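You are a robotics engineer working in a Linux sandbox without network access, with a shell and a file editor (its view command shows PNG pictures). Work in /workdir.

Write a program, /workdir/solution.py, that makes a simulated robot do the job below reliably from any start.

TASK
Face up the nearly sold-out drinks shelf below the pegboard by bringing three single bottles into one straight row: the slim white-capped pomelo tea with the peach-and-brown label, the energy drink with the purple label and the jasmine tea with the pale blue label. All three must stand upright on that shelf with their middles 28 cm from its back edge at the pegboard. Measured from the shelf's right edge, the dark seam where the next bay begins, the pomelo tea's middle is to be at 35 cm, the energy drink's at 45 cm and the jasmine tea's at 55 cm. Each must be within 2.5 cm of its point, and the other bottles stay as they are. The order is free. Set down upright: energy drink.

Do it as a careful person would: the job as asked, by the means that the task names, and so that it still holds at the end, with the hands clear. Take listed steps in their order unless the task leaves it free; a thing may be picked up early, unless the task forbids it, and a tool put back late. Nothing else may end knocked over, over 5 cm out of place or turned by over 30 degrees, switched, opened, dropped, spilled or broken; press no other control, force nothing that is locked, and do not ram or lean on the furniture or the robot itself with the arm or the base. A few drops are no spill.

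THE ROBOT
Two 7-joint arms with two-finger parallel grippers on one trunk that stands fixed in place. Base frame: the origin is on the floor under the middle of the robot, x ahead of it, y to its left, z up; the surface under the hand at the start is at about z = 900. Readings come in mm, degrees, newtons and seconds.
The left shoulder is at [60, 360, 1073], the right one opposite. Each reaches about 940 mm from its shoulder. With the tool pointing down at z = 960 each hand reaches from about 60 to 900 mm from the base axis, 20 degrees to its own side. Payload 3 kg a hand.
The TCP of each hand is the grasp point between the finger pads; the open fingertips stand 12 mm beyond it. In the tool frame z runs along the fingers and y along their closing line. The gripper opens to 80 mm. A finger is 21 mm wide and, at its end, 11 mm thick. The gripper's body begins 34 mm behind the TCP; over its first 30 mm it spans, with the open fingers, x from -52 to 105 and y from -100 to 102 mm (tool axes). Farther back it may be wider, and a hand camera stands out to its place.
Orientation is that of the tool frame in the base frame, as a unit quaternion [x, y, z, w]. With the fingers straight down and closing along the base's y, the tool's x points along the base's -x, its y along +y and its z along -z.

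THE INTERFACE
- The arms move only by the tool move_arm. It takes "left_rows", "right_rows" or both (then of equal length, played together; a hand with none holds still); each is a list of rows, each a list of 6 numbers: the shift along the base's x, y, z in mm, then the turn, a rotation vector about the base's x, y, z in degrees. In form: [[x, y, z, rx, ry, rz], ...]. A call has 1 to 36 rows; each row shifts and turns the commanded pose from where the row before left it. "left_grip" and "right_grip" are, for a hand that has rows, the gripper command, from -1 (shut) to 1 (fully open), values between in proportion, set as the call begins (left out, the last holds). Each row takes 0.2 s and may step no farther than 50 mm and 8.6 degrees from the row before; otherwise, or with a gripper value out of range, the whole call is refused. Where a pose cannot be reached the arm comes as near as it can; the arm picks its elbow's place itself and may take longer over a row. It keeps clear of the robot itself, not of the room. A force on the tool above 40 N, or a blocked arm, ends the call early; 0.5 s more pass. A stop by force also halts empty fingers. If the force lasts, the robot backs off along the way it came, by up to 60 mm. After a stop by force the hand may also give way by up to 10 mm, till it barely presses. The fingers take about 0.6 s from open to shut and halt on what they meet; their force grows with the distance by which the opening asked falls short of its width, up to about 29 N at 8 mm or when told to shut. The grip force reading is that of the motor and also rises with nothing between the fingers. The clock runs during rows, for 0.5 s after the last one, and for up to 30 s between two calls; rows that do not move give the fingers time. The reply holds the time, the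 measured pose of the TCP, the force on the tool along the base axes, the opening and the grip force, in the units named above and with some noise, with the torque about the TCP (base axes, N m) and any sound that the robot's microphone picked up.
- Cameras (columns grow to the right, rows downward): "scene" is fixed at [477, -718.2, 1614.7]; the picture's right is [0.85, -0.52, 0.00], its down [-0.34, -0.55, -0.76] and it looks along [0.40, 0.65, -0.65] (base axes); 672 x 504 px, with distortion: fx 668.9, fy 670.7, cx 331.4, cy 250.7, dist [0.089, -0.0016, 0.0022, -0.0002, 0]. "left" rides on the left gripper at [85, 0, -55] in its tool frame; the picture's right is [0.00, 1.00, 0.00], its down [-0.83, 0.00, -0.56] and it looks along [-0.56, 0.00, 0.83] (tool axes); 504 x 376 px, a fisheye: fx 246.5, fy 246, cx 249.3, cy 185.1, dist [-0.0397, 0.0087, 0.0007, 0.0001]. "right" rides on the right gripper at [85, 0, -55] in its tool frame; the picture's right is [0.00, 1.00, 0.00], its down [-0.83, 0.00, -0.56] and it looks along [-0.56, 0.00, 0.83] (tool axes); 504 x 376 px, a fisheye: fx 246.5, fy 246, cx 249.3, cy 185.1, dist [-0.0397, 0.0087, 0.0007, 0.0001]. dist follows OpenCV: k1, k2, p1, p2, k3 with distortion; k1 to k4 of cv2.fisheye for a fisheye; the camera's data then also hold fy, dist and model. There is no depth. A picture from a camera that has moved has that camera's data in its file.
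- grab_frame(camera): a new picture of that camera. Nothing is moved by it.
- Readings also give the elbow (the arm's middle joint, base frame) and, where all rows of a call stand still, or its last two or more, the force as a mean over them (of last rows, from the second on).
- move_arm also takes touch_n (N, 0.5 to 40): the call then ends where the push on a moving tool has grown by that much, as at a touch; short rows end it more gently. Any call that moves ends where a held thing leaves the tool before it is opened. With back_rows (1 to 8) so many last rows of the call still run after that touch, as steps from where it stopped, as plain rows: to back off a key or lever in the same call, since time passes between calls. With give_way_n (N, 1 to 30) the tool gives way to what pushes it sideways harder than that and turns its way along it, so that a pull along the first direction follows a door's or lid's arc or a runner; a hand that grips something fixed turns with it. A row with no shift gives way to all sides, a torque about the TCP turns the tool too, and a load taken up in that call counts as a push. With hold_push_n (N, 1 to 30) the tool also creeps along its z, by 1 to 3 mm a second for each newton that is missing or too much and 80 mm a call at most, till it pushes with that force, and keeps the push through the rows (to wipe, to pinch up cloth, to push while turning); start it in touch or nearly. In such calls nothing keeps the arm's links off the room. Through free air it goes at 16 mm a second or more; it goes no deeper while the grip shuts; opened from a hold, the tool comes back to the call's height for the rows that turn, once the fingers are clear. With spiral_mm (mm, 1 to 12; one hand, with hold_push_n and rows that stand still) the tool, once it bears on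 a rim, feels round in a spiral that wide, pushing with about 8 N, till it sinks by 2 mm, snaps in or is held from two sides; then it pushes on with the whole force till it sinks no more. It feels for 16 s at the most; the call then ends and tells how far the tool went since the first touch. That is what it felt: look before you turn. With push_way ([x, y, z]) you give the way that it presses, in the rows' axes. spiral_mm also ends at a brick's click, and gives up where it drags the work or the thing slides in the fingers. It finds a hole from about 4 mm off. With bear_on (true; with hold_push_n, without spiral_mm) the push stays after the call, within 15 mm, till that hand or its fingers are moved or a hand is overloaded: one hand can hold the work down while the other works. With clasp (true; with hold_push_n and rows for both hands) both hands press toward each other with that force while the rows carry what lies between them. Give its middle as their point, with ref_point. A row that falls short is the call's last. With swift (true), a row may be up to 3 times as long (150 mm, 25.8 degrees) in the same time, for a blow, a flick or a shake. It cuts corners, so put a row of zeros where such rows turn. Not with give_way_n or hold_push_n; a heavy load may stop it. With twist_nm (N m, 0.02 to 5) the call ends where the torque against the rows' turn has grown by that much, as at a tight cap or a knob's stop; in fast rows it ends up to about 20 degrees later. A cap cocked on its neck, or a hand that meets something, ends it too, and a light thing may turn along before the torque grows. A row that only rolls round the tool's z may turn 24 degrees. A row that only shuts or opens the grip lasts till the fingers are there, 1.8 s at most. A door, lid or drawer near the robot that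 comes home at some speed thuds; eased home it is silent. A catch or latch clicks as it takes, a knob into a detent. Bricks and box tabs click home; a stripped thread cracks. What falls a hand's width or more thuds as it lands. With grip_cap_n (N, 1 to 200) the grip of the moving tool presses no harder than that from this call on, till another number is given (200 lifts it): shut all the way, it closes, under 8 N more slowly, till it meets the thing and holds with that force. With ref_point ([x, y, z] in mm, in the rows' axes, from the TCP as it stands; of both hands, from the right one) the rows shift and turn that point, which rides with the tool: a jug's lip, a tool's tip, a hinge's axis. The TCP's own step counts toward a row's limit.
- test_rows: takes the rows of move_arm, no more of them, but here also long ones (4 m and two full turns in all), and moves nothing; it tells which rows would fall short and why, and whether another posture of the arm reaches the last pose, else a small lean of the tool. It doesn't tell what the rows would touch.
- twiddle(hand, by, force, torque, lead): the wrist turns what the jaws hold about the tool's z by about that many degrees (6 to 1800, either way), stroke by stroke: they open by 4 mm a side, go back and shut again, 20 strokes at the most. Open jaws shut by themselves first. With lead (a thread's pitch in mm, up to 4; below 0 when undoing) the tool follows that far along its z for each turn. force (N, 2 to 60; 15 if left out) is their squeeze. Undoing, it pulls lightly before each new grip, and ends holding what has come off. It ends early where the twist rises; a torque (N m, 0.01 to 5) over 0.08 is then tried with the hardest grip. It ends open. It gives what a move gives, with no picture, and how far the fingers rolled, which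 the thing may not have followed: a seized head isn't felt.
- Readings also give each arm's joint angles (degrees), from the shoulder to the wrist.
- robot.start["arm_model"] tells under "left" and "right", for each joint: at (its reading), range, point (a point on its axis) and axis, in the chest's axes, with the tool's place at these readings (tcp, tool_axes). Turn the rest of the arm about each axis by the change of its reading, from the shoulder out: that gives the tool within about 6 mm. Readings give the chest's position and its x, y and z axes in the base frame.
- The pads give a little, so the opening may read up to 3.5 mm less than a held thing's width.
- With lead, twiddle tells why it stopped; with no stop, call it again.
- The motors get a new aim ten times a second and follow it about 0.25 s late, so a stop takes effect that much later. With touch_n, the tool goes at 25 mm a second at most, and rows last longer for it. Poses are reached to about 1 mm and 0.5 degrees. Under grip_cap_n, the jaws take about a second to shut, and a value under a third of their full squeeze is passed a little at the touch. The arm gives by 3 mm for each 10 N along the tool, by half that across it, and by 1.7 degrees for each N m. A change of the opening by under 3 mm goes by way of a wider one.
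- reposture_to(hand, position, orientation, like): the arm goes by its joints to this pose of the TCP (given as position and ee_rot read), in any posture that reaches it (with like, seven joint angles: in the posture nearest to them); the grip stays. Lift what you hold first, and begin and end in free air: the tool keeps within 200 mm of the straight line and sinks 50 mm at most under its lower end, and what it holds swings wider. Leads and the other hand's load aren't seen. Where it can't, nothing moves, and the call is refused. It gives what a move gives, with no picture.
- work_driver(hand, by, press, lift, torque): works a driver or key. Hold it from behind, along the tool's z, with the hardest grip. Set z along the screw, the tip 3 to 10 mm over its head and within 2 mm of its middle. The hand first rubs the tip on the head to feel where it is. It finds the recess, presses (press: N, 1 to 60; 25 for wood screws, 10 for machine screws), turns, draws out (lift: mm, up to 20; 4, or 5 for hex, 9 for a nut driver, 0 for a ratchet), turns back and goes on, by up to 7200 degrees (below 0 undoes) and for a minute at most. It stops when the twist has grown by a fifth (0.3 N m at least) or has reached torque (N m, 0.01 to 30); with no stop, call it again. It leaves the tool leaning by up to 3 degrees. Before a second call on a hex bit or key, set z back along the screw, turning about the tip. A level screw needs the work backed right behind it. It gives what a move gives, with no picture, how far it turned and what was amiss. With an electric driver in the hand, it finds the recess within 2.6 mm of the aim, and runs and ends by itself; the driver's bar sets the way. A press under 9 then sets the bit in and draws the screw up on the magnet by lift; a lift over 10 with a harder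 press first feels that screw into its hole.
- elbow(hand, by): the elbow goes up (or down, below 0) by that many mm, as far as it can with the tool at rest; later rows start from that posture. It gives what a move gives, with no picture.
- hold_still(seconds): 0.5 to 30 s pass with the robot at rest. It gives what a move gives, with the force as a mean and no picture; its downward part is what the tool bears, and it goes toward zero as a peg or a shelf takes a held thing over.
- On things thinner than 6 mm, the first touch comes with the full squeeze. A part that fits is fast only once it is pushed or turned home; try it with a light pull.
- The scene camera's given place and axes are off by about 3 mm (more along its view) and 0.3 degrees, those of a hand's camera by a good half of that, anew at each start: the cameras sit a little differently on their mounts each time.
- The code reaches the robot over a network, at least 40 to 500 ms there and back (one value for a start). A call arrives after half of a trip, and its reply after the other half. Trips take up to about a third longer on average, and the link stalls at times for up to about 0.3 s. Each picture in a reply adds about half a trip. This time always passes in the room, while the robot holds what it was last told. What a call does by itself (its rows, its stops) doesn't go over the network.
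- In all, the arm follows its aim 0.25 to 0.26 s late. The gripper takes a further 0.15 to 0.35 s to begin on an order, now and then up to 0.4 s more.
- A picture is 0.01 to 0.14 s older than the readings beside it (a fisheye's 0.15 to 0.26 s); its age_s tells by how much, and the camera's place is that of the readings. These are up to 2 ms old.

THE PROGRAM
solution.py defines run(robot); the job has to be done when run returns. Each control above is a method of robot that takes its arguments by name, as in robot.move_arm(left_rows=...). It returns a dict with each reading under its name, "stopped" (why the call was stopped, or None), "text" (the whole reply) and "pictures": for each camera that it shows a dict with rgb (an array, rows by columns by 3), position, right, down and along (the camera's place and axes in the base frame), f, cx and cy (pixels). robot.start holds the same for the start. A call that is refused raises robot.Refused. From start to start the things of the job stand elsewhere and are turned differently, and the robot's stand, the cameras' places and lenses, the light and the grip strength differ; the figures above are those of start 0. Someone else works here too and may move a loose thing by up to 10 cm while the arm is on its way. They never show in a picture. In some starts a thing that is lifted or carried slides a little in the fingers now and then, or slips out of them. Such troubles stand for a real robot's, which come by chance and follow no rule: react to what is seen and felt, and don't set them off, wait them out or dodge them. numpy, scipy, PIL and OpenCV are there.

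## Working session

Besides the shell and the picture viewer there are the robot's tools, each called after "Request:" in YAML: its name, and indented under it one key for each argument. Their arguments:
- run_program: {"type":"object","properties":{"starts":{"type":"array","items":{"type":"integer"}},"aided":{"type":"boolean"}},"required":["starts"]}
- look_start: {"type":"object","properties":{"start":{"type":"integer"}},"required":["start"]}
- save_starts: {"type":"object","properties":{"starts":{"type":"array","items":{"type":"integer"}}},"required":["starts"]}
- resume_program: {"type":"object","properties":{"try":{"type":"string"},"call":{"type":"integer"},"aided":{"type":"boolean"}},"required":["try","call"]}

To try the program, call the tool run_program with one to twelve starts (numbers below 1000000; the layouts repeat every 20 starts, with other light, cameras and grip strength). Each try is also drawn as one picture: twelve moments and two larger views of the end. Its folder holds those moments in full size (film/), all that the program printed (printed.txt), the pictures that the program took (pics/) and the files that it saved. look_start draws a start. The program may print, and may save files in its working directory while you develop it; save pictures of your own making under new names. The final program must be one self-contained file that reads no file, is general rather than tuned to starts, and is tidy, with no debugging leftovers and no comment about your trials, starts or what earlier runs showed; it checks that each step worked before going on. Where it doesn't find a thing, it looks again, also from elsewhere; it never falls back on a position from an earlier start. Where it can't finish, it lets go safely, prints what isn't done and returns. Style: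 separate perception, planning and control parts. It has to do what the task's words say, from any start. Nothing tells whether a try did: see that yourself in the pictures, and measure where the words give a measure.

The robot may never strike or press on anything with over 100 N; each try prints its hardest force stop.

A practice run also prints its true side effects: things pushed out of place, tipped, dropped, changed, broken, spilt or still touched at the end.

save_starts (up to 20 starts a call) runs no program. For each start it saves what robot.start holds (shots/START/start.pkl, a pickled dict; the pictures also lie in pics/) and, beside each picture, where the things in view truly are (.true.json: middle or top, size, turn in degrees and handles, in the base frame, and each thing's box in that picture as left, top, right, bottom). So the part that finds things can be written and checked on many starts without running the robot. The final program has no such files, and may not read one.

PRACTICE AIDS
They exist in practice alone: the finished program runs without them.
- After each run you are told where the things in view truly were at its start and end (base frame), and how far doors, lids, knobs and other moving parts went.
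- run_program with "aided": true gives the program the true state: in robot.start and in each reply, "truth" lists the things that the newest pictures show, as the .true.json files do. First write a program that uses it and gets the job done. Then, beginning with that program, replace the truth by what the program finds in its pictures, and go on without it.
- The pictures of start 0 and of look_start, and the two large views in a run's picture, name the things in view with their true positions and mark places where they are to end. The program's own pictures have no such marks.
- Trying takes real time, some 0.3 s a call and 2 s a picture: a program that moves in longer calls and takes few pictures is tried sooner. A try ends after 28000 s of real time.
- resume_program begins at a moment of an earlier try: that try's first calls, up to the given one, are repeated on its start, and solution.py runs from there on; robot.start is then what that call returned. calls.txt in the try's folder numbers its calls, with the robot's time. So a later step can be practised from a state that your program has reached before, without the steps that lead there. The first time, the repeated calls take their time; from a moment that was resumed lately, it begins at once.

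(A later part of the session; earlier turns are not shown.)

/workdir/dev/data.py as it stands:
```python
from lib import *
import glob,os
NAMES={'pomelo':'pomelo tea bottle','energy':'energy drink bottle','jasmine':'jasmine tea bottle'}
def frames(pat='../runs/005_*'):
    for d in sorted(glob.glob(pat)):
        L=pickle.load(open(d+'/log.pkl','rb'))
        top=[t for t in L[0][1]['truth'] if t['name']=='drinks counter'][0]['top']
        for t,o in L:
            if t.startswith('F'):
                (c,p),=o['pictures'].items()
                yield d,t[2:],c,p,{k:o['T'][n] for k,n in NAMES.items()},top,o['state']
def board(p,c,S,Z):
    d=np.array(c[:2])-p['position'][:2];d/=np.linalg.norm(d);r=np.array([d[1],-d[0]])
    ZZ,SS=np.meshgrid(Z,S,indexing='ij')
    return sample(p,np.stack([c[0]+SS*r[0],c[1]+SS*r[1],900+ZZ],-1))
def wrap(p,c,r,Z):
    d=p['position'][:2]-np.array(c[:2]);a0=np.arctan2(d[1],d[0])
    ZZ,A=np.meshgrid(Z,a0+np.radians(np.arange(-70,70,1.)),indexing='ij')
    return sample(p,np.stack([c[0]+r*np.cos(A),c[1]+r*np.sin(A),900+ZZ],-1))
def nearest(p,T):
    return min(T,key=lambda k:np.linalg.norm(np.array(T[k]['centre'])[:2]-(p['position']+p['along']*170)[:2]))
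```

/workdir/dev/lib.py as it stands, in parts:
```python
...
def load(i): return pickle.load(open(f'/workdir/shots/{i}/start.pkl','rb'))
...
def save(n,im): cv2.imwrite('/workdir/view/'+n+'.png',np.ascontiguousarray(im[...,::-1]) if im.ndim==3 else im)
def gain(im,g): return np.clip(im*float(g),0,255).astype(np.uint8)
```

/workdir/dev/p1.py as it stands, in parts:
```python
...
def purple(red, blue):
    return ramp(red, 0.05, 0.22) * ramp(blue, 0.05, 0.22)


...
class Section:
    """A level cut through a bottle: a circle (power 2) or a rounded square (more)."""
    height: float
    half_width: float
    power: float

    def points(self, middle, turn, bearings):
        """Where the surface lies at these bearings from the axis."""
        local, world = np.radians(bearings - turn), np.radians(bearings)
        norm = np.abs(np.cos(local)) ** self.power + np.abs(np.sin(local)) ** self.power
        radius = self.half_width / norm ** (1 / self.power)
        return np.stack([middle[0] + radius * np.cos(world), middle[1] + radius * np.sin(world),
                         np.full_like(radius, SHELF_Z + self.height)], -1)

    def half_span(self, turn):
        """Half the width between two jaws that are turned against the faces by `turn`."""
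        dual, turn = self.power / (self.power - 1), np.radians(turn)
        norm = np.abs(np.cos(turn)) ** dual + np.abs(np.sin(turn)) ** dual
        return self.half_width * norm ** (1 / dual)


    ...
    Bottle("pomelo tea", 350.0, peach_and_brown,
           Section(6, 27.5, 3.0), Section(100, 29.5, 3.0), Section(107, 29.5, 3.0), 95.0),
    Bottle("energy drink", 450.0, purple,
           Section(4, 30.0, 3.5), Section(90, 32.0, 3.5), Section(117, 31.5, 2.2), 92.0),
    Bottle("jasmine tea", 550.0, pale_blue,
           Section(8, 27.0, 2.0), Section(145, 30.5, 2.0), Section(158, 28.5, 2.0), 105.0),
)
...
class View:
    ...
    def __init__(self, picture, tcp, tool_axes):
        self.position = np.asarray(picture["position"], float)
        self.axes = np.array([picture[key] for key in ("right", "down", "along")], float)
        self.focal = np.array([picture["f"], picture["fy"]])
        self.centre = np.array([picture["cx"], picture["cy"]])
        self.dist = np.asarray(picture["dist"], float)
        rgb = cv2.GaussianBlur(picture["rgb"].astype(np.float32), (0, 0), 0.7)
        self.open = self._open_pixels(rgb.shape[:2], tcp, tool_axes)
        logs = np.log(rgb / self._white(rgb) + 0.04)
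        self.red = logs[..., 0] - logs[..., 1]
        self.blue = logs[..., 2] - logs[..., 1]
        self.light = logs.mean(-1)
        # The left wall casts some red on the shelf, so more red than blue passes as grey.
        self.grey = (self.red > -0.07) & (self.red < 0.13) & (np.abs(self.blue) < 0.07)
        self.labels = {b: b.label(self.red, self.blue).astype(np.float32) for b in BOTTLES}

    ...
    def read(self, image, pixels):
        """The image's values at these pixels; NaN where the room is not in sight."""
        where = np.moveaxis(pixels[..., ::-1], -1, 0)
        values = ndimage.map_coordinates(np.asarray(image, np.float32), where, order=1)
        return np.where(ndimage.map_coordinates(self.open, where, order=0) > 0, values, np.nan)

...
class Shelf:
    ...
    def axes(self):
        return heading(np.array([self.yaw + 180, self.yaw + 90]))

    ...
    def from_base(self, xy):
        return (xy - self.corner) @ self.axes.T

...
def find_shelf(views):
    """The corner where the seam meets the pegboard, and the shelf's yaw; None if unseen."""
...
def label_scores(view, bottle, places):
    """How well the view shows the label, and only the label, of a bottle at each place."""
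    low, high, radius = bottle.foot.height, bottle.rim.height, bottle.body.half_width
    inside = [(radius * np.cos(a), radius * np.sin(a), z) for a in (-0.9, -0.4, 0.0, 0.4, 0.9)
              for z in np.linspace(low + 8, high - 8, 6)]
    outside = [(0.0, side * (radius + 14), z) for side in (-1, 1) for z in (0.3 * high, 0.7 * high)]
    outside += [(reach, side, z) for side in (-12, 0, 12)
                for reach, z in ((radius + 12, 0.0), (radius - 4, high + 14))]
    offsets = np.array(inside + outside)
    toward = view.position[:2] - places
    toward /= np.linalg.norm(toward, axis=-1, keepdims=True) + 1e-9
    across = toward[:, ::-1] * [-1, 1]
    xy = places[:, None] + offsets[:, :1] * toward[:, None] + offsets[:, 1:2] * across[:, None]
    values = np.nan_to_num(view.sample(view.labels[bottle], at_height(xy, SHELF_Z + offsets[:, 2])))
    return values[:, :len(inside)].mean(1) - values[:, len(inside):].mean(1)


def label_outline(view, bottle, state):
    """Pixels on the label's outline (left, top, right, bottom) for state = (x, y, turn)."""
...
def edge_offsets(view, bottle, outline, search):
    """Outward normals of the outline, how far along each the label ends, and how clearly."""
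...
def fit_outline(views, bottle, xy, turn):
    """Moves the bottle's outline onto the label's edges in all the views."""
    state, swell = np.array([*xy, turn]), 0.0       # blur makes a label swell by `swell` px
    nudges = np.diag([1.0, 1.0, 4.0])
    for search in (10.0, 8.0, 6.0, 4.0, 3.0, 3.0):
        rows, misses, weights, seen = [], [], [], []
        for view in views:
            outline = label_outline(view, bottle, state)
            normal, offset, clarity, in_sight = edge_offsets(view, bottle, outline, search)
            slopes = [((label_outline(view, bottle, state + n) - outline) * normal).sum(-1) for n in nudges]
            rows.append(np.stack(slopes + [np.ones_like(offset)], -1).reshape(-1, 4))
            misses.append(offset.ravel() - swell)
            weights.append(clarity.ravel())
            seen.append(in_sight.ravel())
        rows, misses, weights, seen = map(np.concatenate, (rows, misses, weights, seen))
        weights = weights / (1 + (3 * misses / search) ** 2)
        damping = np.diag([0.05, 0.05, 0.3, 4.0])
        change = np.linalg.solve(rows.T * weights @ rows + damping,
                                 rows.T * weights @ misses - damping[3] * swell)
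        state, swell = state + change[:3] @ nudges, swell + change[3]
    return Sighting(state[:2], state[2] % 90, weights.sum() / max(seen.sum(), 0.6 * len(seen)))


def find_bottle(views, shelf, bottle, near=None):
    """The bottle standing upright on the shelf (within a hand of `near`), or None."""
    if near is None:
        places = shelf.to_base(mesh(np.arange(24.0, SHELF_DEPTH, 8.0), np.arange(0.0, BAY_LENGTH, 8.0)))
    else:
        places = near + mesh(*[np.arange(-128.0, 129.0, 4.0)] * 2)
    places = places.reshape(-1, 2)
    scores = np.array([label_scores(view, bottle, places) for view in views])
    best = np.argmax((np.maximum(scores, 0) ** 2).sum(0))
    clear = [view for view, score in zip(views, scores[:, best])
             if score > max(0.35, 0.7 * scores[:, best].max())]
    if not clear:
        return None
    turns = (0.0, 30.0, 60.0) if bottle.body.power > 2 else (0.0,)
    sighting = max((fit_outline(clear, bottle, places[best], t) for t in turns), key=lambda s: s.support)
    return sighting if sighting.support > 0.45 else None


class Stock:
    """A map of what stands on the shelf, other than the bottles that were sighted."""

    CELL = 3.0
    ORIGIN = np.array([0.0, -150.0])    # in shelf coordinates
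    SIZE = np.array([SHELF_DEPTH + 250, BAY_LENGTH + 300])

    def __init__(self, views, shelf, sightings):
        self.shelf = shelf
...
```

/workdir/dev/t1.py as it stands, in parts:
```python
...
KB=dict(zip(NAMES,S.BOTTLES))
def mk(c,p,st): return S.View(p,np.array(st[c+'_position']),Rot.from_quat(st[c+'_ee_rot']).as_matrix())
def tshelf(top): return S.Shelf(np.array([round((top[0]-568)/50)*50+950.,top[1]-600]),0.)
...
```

View /workdir/view/a.png

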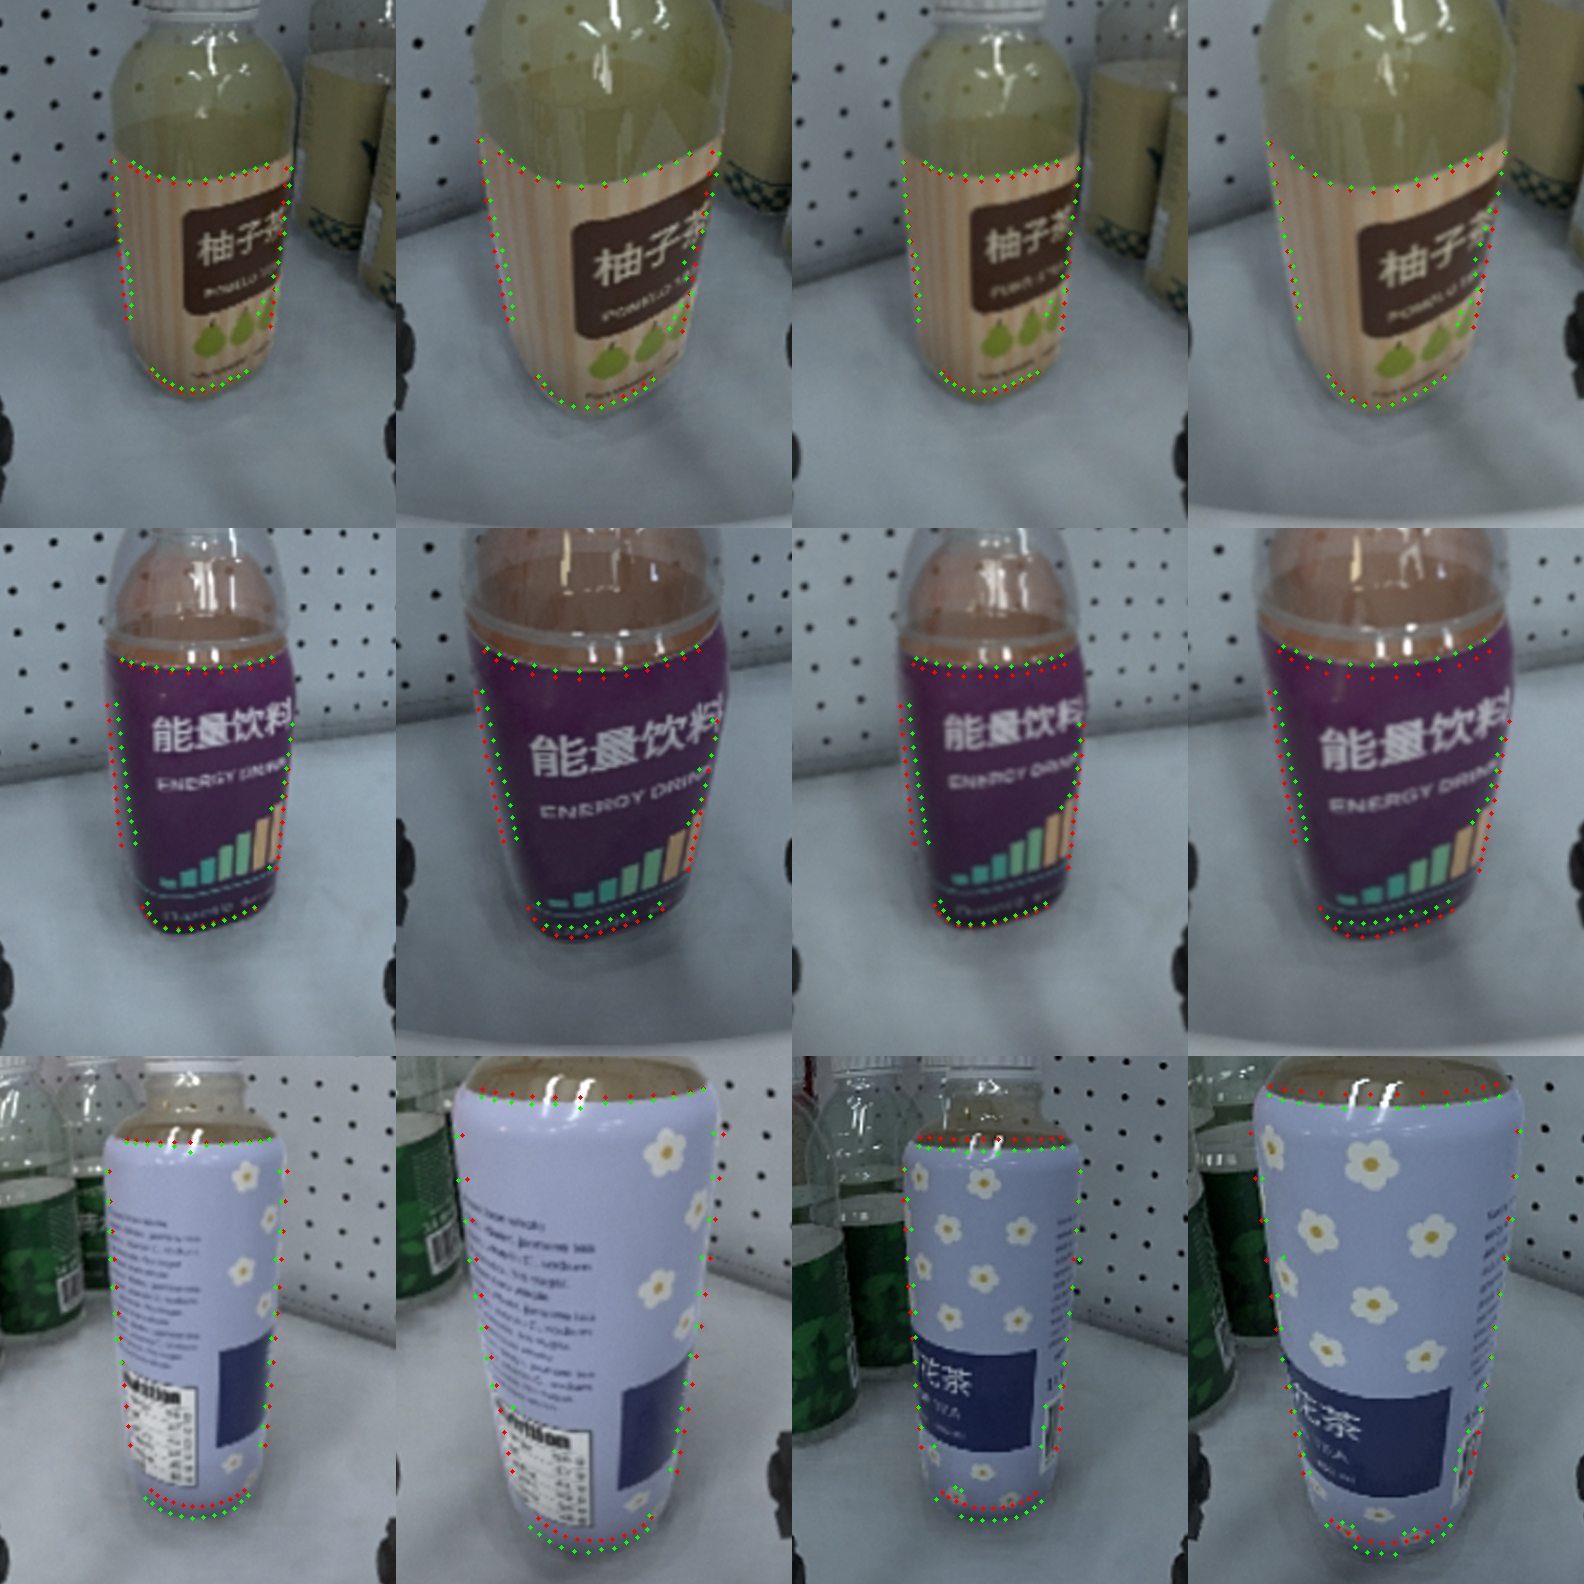

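```bash
cd /workdir/dev; sed -i 's/return ramp(red, 0.05, 0.22) \* ramp(blue, 0.05, 0.22)/return ramp(red, 0.02, 0.14) * ramp(blue, 0.02, 0.14)/' p1.py; cat > c2.py <<'E'
from t1 import *
import dataclasses as dc
F=[(d,t,mk(c,p,st),T) for d,t,c,p,T,top,st in frames() if c!='scene' and t in('over','pre','near','out')]
P=[('foot','height',1),('foot','half_width',1),('foot','power',.2),('body','half_width',1),('body','power',.2),('rim','height',1),('rim','half_width',1),('rim','power',.2)]
def mod(b,i,a):
    s,f,u=P[i];sec=getattr(b,s);return dc.replace(b,**{s:dc.replace(sec,**{f:getattr(sec,f)+a*u})})
for k,b0 in KB.items():
    fr=[(v,np.array([*T[k]['centre'][:2],T[k]['yaw']])) for d,t,v,T in F if nearest({'position':v.position,'along':v.axes[2]},T)==k]
    b=b0
    for search in (8.,6.,5.,4.,4.,3.,3.):
        R=[];M=[];W=[]
        for v,tr in fr:
            o=S.label_outline(v,b0 if 0 else b,tr);n,off,cl,seen=S.edge_offsets(v,b0,o,search)
            sl=[((S.label_outline(v,mod(b,i,1),tr)-o)*n).sum(-1) for i in range(len(P))]
            R.append(np.stack(sl+[np.ones_like(off)],-1).reshape(-1,len(P)+1));M.append(off.ravel());W.append(cl.ravel())
        R,M,W=map(np.concatenate,(R,M,W));W=W/(1+(2*M/search)**2)
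        D=np.eye(len(P)+1)*3;D[-1,-1]=1e6
        if k=='jasmine':
            for i in (2,4,7): D[i,i]=1e9
        x=np.linalg.solve(R.T*W@R+D,R.T*W@M)
        for i in range(len(P)): b=mod(b,i,x[i])
    print(k,len(fr),[(s,f,round(getattr(getattr(b,s),f),2)) for s,f,u in P],'rms',np.sqrt((W*M*M).sum()/W.sum()),W.mean())
E
python3 c2.py; python3 - <<'E'
import json
for t in json.load(open('/workdir/shots/0/pics/000_scene.true.json'))['things']: print(t)
E
```

```text
pomelo 32 [('foot', 'height', np.float64(8.79)), ('foot', 'half_width', np.float64(28.04)), ('foot', 'power', np.float64(3.01)), ('body', 'half_width', np.float64(29.89)), ('body', 'power', np.float64(2.18)), ('rim', 'height', np.float64(108.27)), ('rim', 'half_width', np.float64(29.27)), ('rim', 'power', np.float64(2.92))] rms 0.997438206085879 0.6620002049089275
energy 32 [('foot', 'height', np.float64(2.99)), ('foot', 'half_width', np.float64(27.61)), ('foot', 'power', np.float64(3.97)), ('body', 'half_width', np.float64(28.49)), ('body', 'power', np.float64(6.12)), ('rim', 'height', np.float64(120.07)), ('rim', 'half_width', np.float64(31.18)), ('rim', 'power', np.float64(2.06))] rms 1.1397738490970661 0.5627137357434554
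jasmine 36 [('foot', 'height', np.float64(3.6)), ('foot', 'half_width', np.float64(28.89)), ('foot', 'power', np.float64(2.0)), ('body', 'half_width', np.float64(30.09)), ('body', 'power', np.float64(2.0)), ('rim', 'height', np.float64(157.37)), ('rim', 'half_width', np.float64(27.97)), ('rim', 'power', np.float64(2.0))] rms 1.247242552861944 0.5289563912238102
{'name': 'pomelo tea bottle', 'centre': [837.0, -349.0, 987.0], 'size': [59.0, 59.0, 175.0], 'yaw': -86.0, 'tilt': 0, 'foot_top_z': [900.0, 1075.0], 'box': [397, 334, 464, 444]}
{'name': 'drinks counter', 'top': [568.0, -60.0, 900.0], 'size': [1200.0, 754.0], 'yaw': -90.0}
{'name': 'energy drink bottle', 'centre': [825.0, -71.0, 989.0], 'size': [64.0, 64.0, 178.0], 'yaw': -85.0, 'tilt': 0, 'foot_top_z': [900.0, 1078.0], 'box': [277, 209, 330, 309]}
{'name': 'jasmine tea bottle', 'centre': [810.0, 155.0, 999.0], 'size': [62.0, 62.0, 198.0], 'yaw': 85.0, 'tilt': 0, 'foot_top_z': [900.0, 1098.0], 'box': [202, 126, 250, 230]}
{'name': 'bottle cap', 'centre': [810.0, 155.0, 1093.0], 'size': [33.0, 33.0, 16.0], 'yaw': 85.0, 'tilt': 0, 'foot_top_z': [1084.0, 1101.0], 'box': [208, 112, 231, 132]}
{'name': 'bottle cap', 'centre': [745.0, 325.0, 1096.0], 'size': [40.0, 40.0, 18.0], 'yaw': -80.0, 'tilt': 0, 'foot_top_z': [1087.0, 1105.0], 'box': [147, 83, 153, 93]}
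{'name': 'bottle cap', 'centre': [824.0, 328.0, 1096.0], 'size': [40.0, 40.0, 18.0], 'yaw': -110.0, 'tilt': 0, 'foot_top_z': [1087.0, 1105.0], 'box': [171, 64, 196, 84]}
{'name': 'mint water bottle', 'centre': [745.0, 325.0, 1001.0], 'size': [77.0, 77.0, 202.0], 'yaw': -80.0, 'tilt': 0, 'foot_top_z': [900.0, 1102.0], 'box': [122, 91, 181, 194]}
{'name': 'bottle cap', 'centre': [740.0, 412.0, 1096.0], 'size': [40.0, 40.0, 18.0], 'yaw': -95.0, 'tilt': 0, 'foot_top_z': [1087.0, 1105.0]}
{'name': 'bottle cap', 'centre': [825.0, -71.0, 1073.0], 'size': [30.0, 30.0, 16.0], 'yaw': -85.0, 'tilt': 0, 'foot_top_z': [1065.0, 1081.0], 'box': [290, 192, 313, 215]}
{'name': 'mint water bottle', 'centre': [824.0, 328.0, 1001.0], 'size': [77.0, 77.0, 202.0], 'yaw': -110.0, 'tilt': 0, 'foot_top_z': [900.0, 1102.0], 'box': [165, 79, 212, 180]}
{'name': 'dust cup', 'centre': [825.0, -71.0, 1056.0], 'size': [64.0, 64.0, 58.0], 'yaw': -85.0, 'tilt': 0, 'foot_top_z': [1027.0, 1085.0], 'box': [279, 187, 326, 244]}
{'name': 'bottle cap', 'centre': [744.0, -503.0, 1090.0], 'size': [31.0, 31.0, 16.0], 'yaw': -93.0, 'tilt': 0, 'foot_top_z': [1082.0, 1098.0], 'box': [447, 448, 486, 490]}
{'name': 'price ticket', 'centre': [570.0, 210.0, 875.0], 'size': [95.0, 42.0, 0.0], 'yaw': -90.0, 'tilt': 43, 'foot_top_z': [860.0, 889.0]}
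{'name': 'bottle cap', 'centre': [904.0, 332.0, 1096.0], 'size': [40.0, 40.0, 18.0], 'yaw': -60.0, 'tilt': 0, 'foot_top_z': [1087.0, 1105.0], 'box': [213, 53, 237, 72]}
{'name': 'bottle cap', 'centre': [820.0, 415.0, 1096.0], 'size': [40.0, 40.0, 18.0], 'yaw': -75.0, 'tilt': 0, 'foot_top_z': [1087.0, 1105.0], 'box': [150, 46, 174, 65]}
```

```bash
cd /workdir/dev; python3 - <<'E'
s=open('p1.py').read()
s=s.replace("Section(6, 27.5, 3.0), Section(100, 29.5, 3.0), Section(107, 29.5, 3.0)","Section(8.5, 28.0, 3.0), Section(100, 29.3, 2.9), Section(108, 29.3, 2.9)")
s=s.replace("Section(4, 30.0, 3.5), Section(90, 32.0, 3.5), Section(117, 31.5, 2.2)","Section(3, 27.6, 4.0), Section(90, 29.0, 5.0), Section(120, 31.2, 2.0)")
s=s.replace("Section(8, 27.0, 2.0), Section(145, 30.5, 2.0), Section(158, 28.5, 2.0)","Section(3.5, 29.0, 2.0), Section(145, 30.2, 2.0), Section(157.5, 28.0, 2.0)")
s=s.replace("""        rows, misses, weights, seen = map(np.concatenate, (rows, misses, weights, seen))
        weights = weights / (1 + (3 * misses / search) ** 2)
""","""        rows, misses, weights, seen = map(np.concatenate, (rows, misses, weights, seen))
        support = weights[np.abs(misses) < 2.0].sum() / max(seen.sum(), 0.6 * len(seen))
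        weights = weights / (1 + (3 * misses / search) ** 2)
""").replace("weights.sum() / max(seen.sum(), 0.6 * len(seen)))\n","support)\n").replace("sighting.support > 0.45","sighting.support > 0.3")
open('p1.py','w').write(s)
E
python3 t1.py; for d in ../runs/005_start{1,9,4}; do grep -A1 -E "^(shut|lift|side|out) " $d/printed.txt | cut -c1-150 | head -40; done | head -60
```

```text
art1 shelf [2.7 2. ] 0.25 1.4s | [1.9 1.7] 0.92 | [0.3 3.8] 0.88 | [-1.6  2.6] 0.92 | [ 60.2 111.8] 0.52 | [-1.2  4. ] 0.85 | [ 29.1 -50.2] 0.50 2.6s
rt10 shelf [-4.7  2. ] -0.25 1.2s | [ 1.3 -0.4] 0.92 | [ 0.8 -1.3] 0.90 | [-0.9 -1. ] 0.95 | [ 51.  109.7] 0.58 | [0.7 0.6] 0.84 | [-0.5  0.2] 0.94 2.5s
rt14 shelf [2. 4.] 0.0 1.1s | [4.3 1.6] 0.89 | [3.  3.5] 0.91 | [2.3 2.9] 0.91 | [3.5 2.7] 0.85 | [2.4 3.7] 0.74 | [2.6 2.9] 0.83 2.1s
rt17 shelf [-5.8  1. ] -0.5 0.8s | [-0.5  0.2] 0.93 | [0.2 0.4] 0.86 | [3.1 2.8] 0.79 | [0.1 0.2] 0.80 | [-0.8 -0.2] 0.79 | [2.7 1.9] 0.63 1.9s
art2 shelf [0. 4.] 0.0 0.9s | [2.4 0.8] 0.91 | [1.2 0.4] 0.88 | [ 0.3 -0.8] 0.91 | [1.9 1.2] 0.72 | [0.2 0.2] 0.86 | [-0.4 -0.5] 0.90 1.8s
art4 shelf [2.4 5. ] 0.25 1.0s | [1.3 0.6] 0.87 | [0.8 0.7] 0.88 | [0.5 0.3] 0.88 | [-0.1  1.5] 0.89 | [-0.2  2.5] 0.75 | [-1.5  0.1] 0.94 1.9s
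art6 shelf [0. 2.] 0.0 1.1s | [2.4 0.7] 0.94 | [1.4 3.4] 0.93 | [-1.8  2.9] 0.90 | [1.  0.9] 0.87 | [0.2 1. ] 0.73 | [-0.6  1.4] 0.77 2.4s
art9 shelf [3.7 6. ] 0.5 0.9s | [2.8 2.5] 0.94 | [0.3 3.4] 0.91 | [-2.2  1.7] 0.86 | [2.1 0.8] 0.90 | [-0.2  0.5] 0.97 | [-0.3  3.3] 0.92 2.1s
('energy', 'near') mean [ 0.1 -0.1 -3.5 80.2] min [ -2.6  -1.2 -12.   74.2] max [ 2.9  1.8  0.6 86.2]
('energy', 'out') mean [-0.2 -0.3 -1.  85.7] min [-2.  -1.7 -2.1 83.4] max [ 2.7  1.6  0.6 87.5]
('energy', 'over') mean [ 1.  -0.5  4.3 86.7] min [-0.8 -4.8 -4.1 84.3] max [ 3.5  1.8 44.5 90.9]
('energy', 'pre') mean [-0.2 -0.7 -2.  87.3] min [-3.6 -1.9 -2.9 85.2] max [ 3.9  1.6 -1.4 89.6]
('jasmine', 'near') mean [ 7.2  2.8  9.8 81.4] min [ -3.2  -0.9 -21.   31.2] max [64.3 19.1 39.  97.9]
('jasmine', 'out') mean [ 8.5  2.8 -6.7 82.2] min [ -2.7  -2.  -40.   35.4] max [75.6 21.3 30.  95.6]
('jasmine', 'over') mean [ 0.3  1.3  9.8 88.5] min [ -1.3  -1.  -21.   82.4] max [ 3.7  3.2 39.  93.8]
('jasmine', 'pre') mean [-0.1  0.7  9.8 88.9] min [ -3.8  -1.  -21.   81.2] max [  2.2   2.5  39.  100. ]
('pomelo', 'near') mean [ 0.4 -0.  -1.7 87.3] min [-1.1 -1.2 -2.3 85.4] max [ 3.7  1.7  0.3 89.3]
('pomelo', 'out') mean [ 0.9  0.2 -3.6 87.1] min [-0.2 -1.  -5.2 83.9] max [ 3.7  1.8 -2.  93.5]
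('pomelo', 'over') mean [ 0.9  0.6 -7.7 92.1] min [ -1.2  -0.9 -12.8  90. ] max [ 4.2  2.1 -6.5 93.8]
('pomelo', 'pre') mean [ 0.7 -0.4 -3.  93.2] min [-2.  -1.7 -4.2 89.6] max [ 4.4  1.4 -2.1 93.8]
shut t 22.4 None [] [833.5, -297.4, 996.4] [0.1, -0.2, -0.4] [0.0, 0.0, -0.04] 63.6 28.7 [2.5, 36.3, 11.5, 99.6, -131.6, 62.1, -37.1] [313.5, -330.6, 
    truth [837.0, -299.0, 987.0] -86.0 0
lift t 24.1 None [] [832.4, -295.8, 1016.8] [-0.2, 0.1, -4.0] [0.0, 0.0, -0.02] 63.6 27.7 [2.4, 34.0, 11.7, 100.1, -130.2, 60.7, -38.3] [301.1, -332.4
    truth [836.0, -298.0, 1008.0] -86.0 1
--
side t 28.5 None [] [665.1, -259.6, 1018.5] [-0.1, -0.3, -5.0] [0.02, 0.0, 0.02] 63.6 28.1 [6.1, 10.4, 13.3, 135.7, -136.3, 65.8, -24.6] [192.7, -327.
    truth [669.0, -261.0, 1010.0] -76.0 0
--
out t 34.8 None [] [590.4, -230.6, 994.4] [-0.8, -0.7, -0.4] [-0.01, -0.03, 0.01] 79.7 0.0 [10.7, 6.4, 17.0, 146.5, -129.7, 73.4, -22.0] [166.0, -313.
    truth [668.0, -259.0, 987.0] -76.0 0
--
shut t 46.4 None [] [819.8, -21.1, 998.6] [-0.9, 1.3, 0.3] [-0.03, -0.01, -0.03] 64.1 28.4 [19.2, 47.2, 17.1, 82.8, -128.2, 63.5, -47.2] [322.9, -243.
    truth [825.0, -23.0, 989.0] -85.0 0
lift t 47.8 None [] [820.1, -20.2, 1016.3] [0.0, 0.3, -5.9] [0.01, 0.04, 0.0] 64.1 27.5 [19.1, 45.6, 17.2, 82.8, -127.2, 62.7, -48.6] [317.6, -245.6, 
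    truth [825.0, -21.0, 1007.0] -85.0 0
--
side t 53.2 None [] [665.1, -156.4, 1017.2] [0.2, 0.2, -5.5] [0.04, 0.04, 0.01] 64.1 28.0 [15.2, 16.4, 15.9, 128.2, -125.4, 70.9, -31.2] [215.2, -295.
    truth [670.0, -158.0, 1008.0] -90.0 0
--
out t 59.5 None [] [592.6, -129.4, 1000.1] [-0.7, 0.8, 0.3] [0.01, 0.01, 0.0] 79.9 0.0 [19.9, 12.9, 19.5, 136.8, -119.0, 77.7, -28.7] [187.0, -284.9, 
    truth [673.0, -161.0, 989.0] -90.0 0
--
shut t 73.0 None [] [758.9, 187.8, 997.6] [0.7, 0.2, -0.5] [0.07, 0.0, 0.03] 58.7 28.0 [4.3, 34.6, 25.6, 107.1, -121.1, 80.8, -42.6] [299.6, 306.8, 12
    truth [763.0, 191.0, 999.0] 51.0 0
lift t 74.5 None [] [760.9, 186.3, 1016.9] [-0.2, 0.2, -5.4] [-0.01, 0.03, 0.02] 58.7 27.9 [4.0, 32.7, 25.9, 106.9, -120.1, 79.6, -43.6] [292.7, 309.7
    truth [765.0, 190.0, 1018.0] 51.0 1
--
side t 80.5 None [] [664.4, -59.2, 1018.1] [-0.2, -0.1, -6.4] [0.06, 0.04, 0.02] 58.7 27.8 [8.5, 29.1, 33.2, 113.2, -153.0, 57.8, -31.9] [265.1, 283.0
    truth [670.0, -61.0, 1020.0] 1.0 0
--
out t 87.0 None [] [589.1, -38.3, 998.4] [0.7, 0.1, -0.5] [0.04, 0.02, -0.03] 79.8 0.0 [9.7, 21.0, 34.4, 128.4, -150.3, 65.3, -26.2] [228.3, 284.3, 13
    truth [670.0, -62.0, 999.0] 1.0 0
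shut t 26.7 None [] [881.4, -347.3, 999.3] [0.1, -2.7, 0.1] [-0.22, 0.04, -0.02] 63.4 31.4 [1.4, 42.1, 6.8, 88.2, -132.9, 54.2, -38.2] [331.1, -342.5,
    truth [887.0, -350.0, 988.0] -86.0 0
lift t 28.7 None [] [883.9, -346.0, 1016.8] [0.0, -0.2, -4.4] [0.02, 0.0, 0.0] 63.4 30.8 [1.3, 40.8, 6.9, 87.8, -132.0, 53.1, -39.1] [327.5, -344.1, 1
    truth [889.0, -349.0, 1005.0] -86.0 1
--
side t 33.6 None [] [714.0, -311.9, 1016.4] [-0.2, 0.2, -3.9] [0.02, 0.04, 0.0] 63.4 30.6 [2.9, 15.2, 8.5, 128.5, -143.7, 60.7, -22.6] [222.0, -340.1,
    truth [720.0, -314.0, 1005.0] -76.0 1
--
out t 40.6 None [] [639.7, -280.7, 1000.0] [0.6, -0.3, -0.1] [0.0, 0.0, -0.02] 79.6 0.1 [6.8, 8.9, 11.3, 141.2, -138.4, 67.6, -20.6] [184.9, -330.0, 1
    truth [722.0, -308.0, 987.0] -76.0 0
--
shut t 55.3 None [] [869.4, -68.9, 996.2] [-0.5, 0.5, -0.4] [0.05, -0.02, 0.01] 64.1 31.3 [16.3, 51.2, 14.0, 75.1, -130.5, 56.4, -46.9] [339.2, -258.1
    truth [876.0, -70.0, 989.0] -85.0 0
lift t 57.4 None [] [870.4, -69.6, 1016.7] [0.3, -0.2, -5.6] [-0.01, 0.04, 0.03] 64.1 30.6 [16.1, 49.4, 14.1, 75.3, -129.4, 55.3, -48.5] [333.6, -257.
    truth [877.0, -71.0, 1010.0] -85.0 0
--
side t 63.5 None [] [714.8, -207.8, 1017.8] [-0.3, -0.6, -5.7] [0.02, 0.06, -0.01] 64.1 31.7 [12.3, 18.8, 10.5, 123.4, -132.4, 64.5, -29.8] [230.1, -3
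    truth [721.0, -210.0, 1011.0] -90.0 1
--
out t 70.6 None [] [640.3, -181.1, 994.7] [0.1, -0.6, 0.5] [0.0, -0.01, -0.04] 79.8 0.1 [14.8, 15.0, 15.5, 134.3, -127.3, 73.4, -26.8] [207.2, -298.4,
    truth [721.0, -211.0, 989.0] -90.0 0
--
shut t 86.1 None [] [807.5, 198.7, 995.5] [1.3, -0.7, 0.1] [0.05, 0.03, -0.02] 60.4 31.0 [4.8, 40.2, 22.6, 97.4, -123.2, 76.8, -44.9] [320.9, 308.0, 1
    truth [811.0, 202.0, 999.0] -115.0 0
lift t 88.1 None [] [807.5, 197.1, 1015.8] [0.4, 0.4, -5.2] [0.0, 0.02, 0.01] 60.4 30.8 [3.4, 38.5, 24.4, 97.7, -122.8, 76.5, -46.7] [313.3, 313.4, 12
    truth [812.0, 200.0, 1019.0] -115.0 0
--
side t 95.4 None [] [718.0, -109.0, 1018.5] [0.3, 0.8, -4.9] [-0.03, 0.07, -0.01] 60.4 31.4 [13.7, 40.3, 30.8, 95.4, -152.2, 53.4, -38.4] [299.9, 257.
```

```bash
cd /workdir/dev; cat > c3.py <<'E'
from t1 import *
tiles=[]
for d,t,c,p,T,top,st in frames():
    if c=='scene' or t not in('near','out','pre','over'): continue
    k=nearest(p,T)
    if k!='jasmine': continue
    v=mk(c,p,st);cc=np.array(T[k]['centre'][:2]);s=S.find_bottle([v],tshelf(top),KB[k],cc+[7,-5])
    if s is None or s.support<0.72:
        print(d,t,s and (s.xy-cc,s.support))
        tiles.append(np.hstack([gain(p['rgb'],1.3),np.dstack([(v.labels[KB[k]]*v.open*255).astype(np.uint8)]*3),np.dstack([np.clip(128+v.red*600,0,255),np.clip(128+v.light*0,0,255),np.clip(128+v.blue*600,0,255)]).astype(np.uint8)]))
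save('a',np.vstack(tiles[:4]))
E
python3 c3.py
```

```text
../runs/005_start1 near (array([41.7, 52.6]), np.float64(0.3125))
../runs/005_start1 out (array([78.6, -0.4]), np.float64(0.3541666666666667))
```

View /workdir/view/a.png

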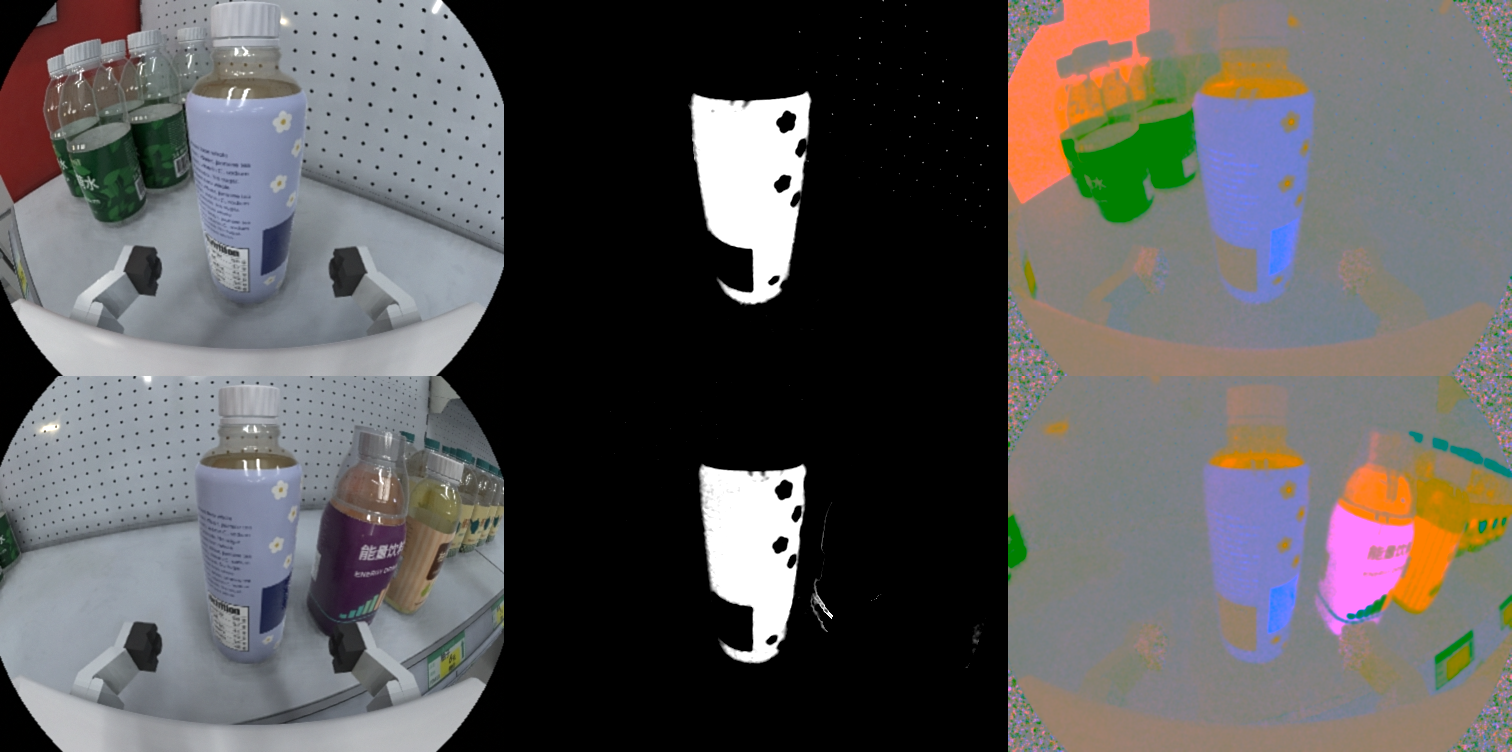

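```bash
cd /workdir/dev; python3 - <<'E'
s=open('p1.py').read()
a=s.index("    scores = np.array([label_scores(view, bottle, places)");b=s.index("class Stock")
s=s[:a]+'''    scores = np.array([label_scores(view, bottle, places) for view in views])
    total, sightings = (np.maximum(scores, 0) ** 2).sum(0), []
    for _ in range(5):
        best = np.argmax(total)
        total[np.linalg.norm(places - places[best], axis=1) < 20] = 0
        clear = [view for view, score in zip(views, scores[:, best])
                 if score > max(0.35, 0.7 * scores[:, best].max())]
        if clear:
            turns = (0.0, 30.0, 60.0) if bottle.body.power > 2 else (0.0,)
            sightings += [fit_outline(clear, bottle, places[best], turn) for turn in turns]
    return max((s for s in sightings if s.support > 0.62), key=lambda s: s.support, default=None)


'''+s[b:]
s=s.replace("side * (radius + 14)","side * (radius + 10)")
open('p1.py','w').write(s)
E
python3 t1.py; cat > c4.py <<'E'
from t1 import *
runs=collections.defaultdict(list)
for d,t,c,p,T,top,st in frames():
    if c!='scene' and t in('survey','survey2'): runs[d].append((mk(c,p,st),T,top))
tiles=[]
for d,F in list(runs.items())[:8]:
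    L=pickle.load(open(d+'/log.pkl','rb'));th={}
    for t,o in L[:12]:
        for x in o.get('truth') or []:
            if 'bottle' in x['name'] and 'cap' not in x['name']: th[tuple(x['centre'][:2])]=x
    V=[f[0] for f in F];sh=S.find_shelf(V);sg={b:S.find_bottle(V,sh,b) for b in S.BOTTLES}
    st=S.Stock(V,sh,sg)
    im=np.dstack([st.taken*255]*3).astype(np.uint8);im=cv2.resize(im,None,fx=1.5,fy=1.5,interpolation=cv2.INTER_NEAREST)
    for x in th.values():
        a=np.linspace(0,6.3,40);r=Rot.from_euler('z',x['yaw'],degrees=True).as_matrix()[:2,:2]
        pts=np.stack([np.cos(a)*x['size'][0]/2,np.sin(a)*x['size'][1]/2],1)@r.T+x['centre'][:2]
        ij=(sh.from_base(pts)-st.ORIGIN)/st.CELL*1.5
        cv2.polylines(im,[ij[:,::-1].round().astype(np.int32)],True,(255,0,0),1)
    tiles.append(im[:200,::-1])
save('a',np.vstack([np.hstack(tiles[i:i+2]) for i in range(0,8,2)]))
E
python3 c4.py
```

```text
art1 shelf [2.7 2. ] 0.25 1.0s | [ 4.1 -0.1] 0.96 | [-1.3  3.6] 0.92 | [-1.6  2.6] 0.92 | [1.1 0. ] 0.84 | [-1.2  4. ] 0.85 | [-1.7  1.6] 0.83 2.9s
rt10 shelf [-4.7  2. ] -0.25 1.5s | [ 1.3 -0. ] 0.95 | [ 0.  -2.9] 0.92 | [ 0.9 -1.8] 1.00 | [1.  1.3] 0.79 | [0.5 0.2] 0.84 | [-0.5  0.2] 0.94 4.5s
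rt14 shelf [2. 4.] 0.0 1.0s | [3.6 0.4] 0.91 | [5.  3.6] 0.95 | [4.1 1.8] 0.95 | [3.5 2.7] 0.85 | [2.4 3.7] 0.74 | [3.1 2.6] 0.91 3.4s
rt17 shelf [-5.8  1. ] -0.5 1.2s | [-0.5  0.2] 0.93 | [-0.   0.7] 0.94 | [-1.4 -1.6] 0.97 | [0.1 0.2] 0.80 | [-0.8 -0.2] 0.79 | [5.3 6.7] 0.90 3.5s
art2 shelf [0. 4.] 0.0 0.8s | [ 2.9 -0.2] 0.95 | [1.  1.1] 0.94 | [ 0.2 -0.3] 0.96 | [2.5 1.4] 0.72 | [0.2 0.2] 0.86 | [-0.4 -0.4] 1.00 3.2s
art4 shelf [2.4 5. ] 0.25 1.4s | [2.7 1.7] 0.95 | [2.3 2.1] 0.94 | [0.5 0.3] 0.88 | [-0.1  1.5] 0.89 | [-0.6  3.4] 0.91 | [-1.5  0.1] 0.94 4.4s
art6 shelf [0. 2.] 0.0 0.9s | [ 2.  -0.8] 0.96 | [2.4 4.6] 0.94 | [-0.7  0.5] 1.00 | [1.  0.9] 0.87 | [-7.2  3.6] 0.90 | [-2.9  7.3] 0.80 2.8s
art9 shelf [3.7 6. ] 0.5 0.8s | [4.3 2.2] 0.96 | [0.1 4.2] 0.94 | [-2.3  3.6] 0.88 | [2.1 0.8] 0.90 | [-0.2  0.5] 0.97 | [-1.4  6.5] 1.01 2.6s
('energy', 'near') mean [ 0.1 -0.1 -3.7 80.1] min [ -2.6  -1.  -12.   74.2] max [ 2.9  1.8  0.6 86.1]
('energy', 'out') mean [-0.2 -0.4 -1.  86. ] min [-2.  -1.7 -2.1 83.5] max [ 2.7  1.5  0.7 87.5]
('energy', 'over') mean [ 1.  -0.5  4.2 86.7] min [-0.8 -4.8 -4.1 84.3] max [ 3.5  2.  44.5 90.9]
('energy', 'pre') mean [-0.2 -0.6 -2.2 88. ] min [-3.6 -1.9 -2.9 86.1] max [ 3.9  1.6 -1.5 89.6]
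('jasmine', 'near') mean [-0.1  0.9  9.8 88.3] min [ -3.2  -0.8 -21.   78.4] max [ 3.5  2.7 39.  97.9]
('jasmine', 'out') mean [ 0.   0.8 -6.7 88.6] min [ -3.2  -1.9 -40.   83.3] max [ 3.6  3.1 30.  97.2]
('jasmine', 'over') mean [ 0.3  1.3  9.8 88.5] min [ -1.3  -1.  -21.   82.4] max [ 3.7  3.2 39.  93.8]
('jasmine', 'pre') mean [-0.1  0.8  9.8 89.6] min [ -4.1  -1.  -21.   81.2] max [  2.2   2.5  39.  100. ]
('pomelo', 'near') mean [ 0.4 -0.  -1.9 87.4] min [-1.  -1.2 -2.8 85.4] max [ 3.8  1.8  0.3 89.3]
('pomelo', 'out') mean [ 0.9  0.2 -3.6 87.4] min [-0.2 -1.  -4.9 83.9] max [ 3.7  1.8 -2.  93.5]
('pomelo', 'over') mean [ 0.8  0.6 -7.6 92.5] min [ -1.2  -0.9 -10.8  90.1] max [ 4.2  2.  -5.6 93.8]
('pomelo', 'pre') mean [ 0.7 -0.4 -3.  93.2] min [-2.  -1.7 -4.2 89.6] max [ 4.4  1.4 -2.1 93.8]
```

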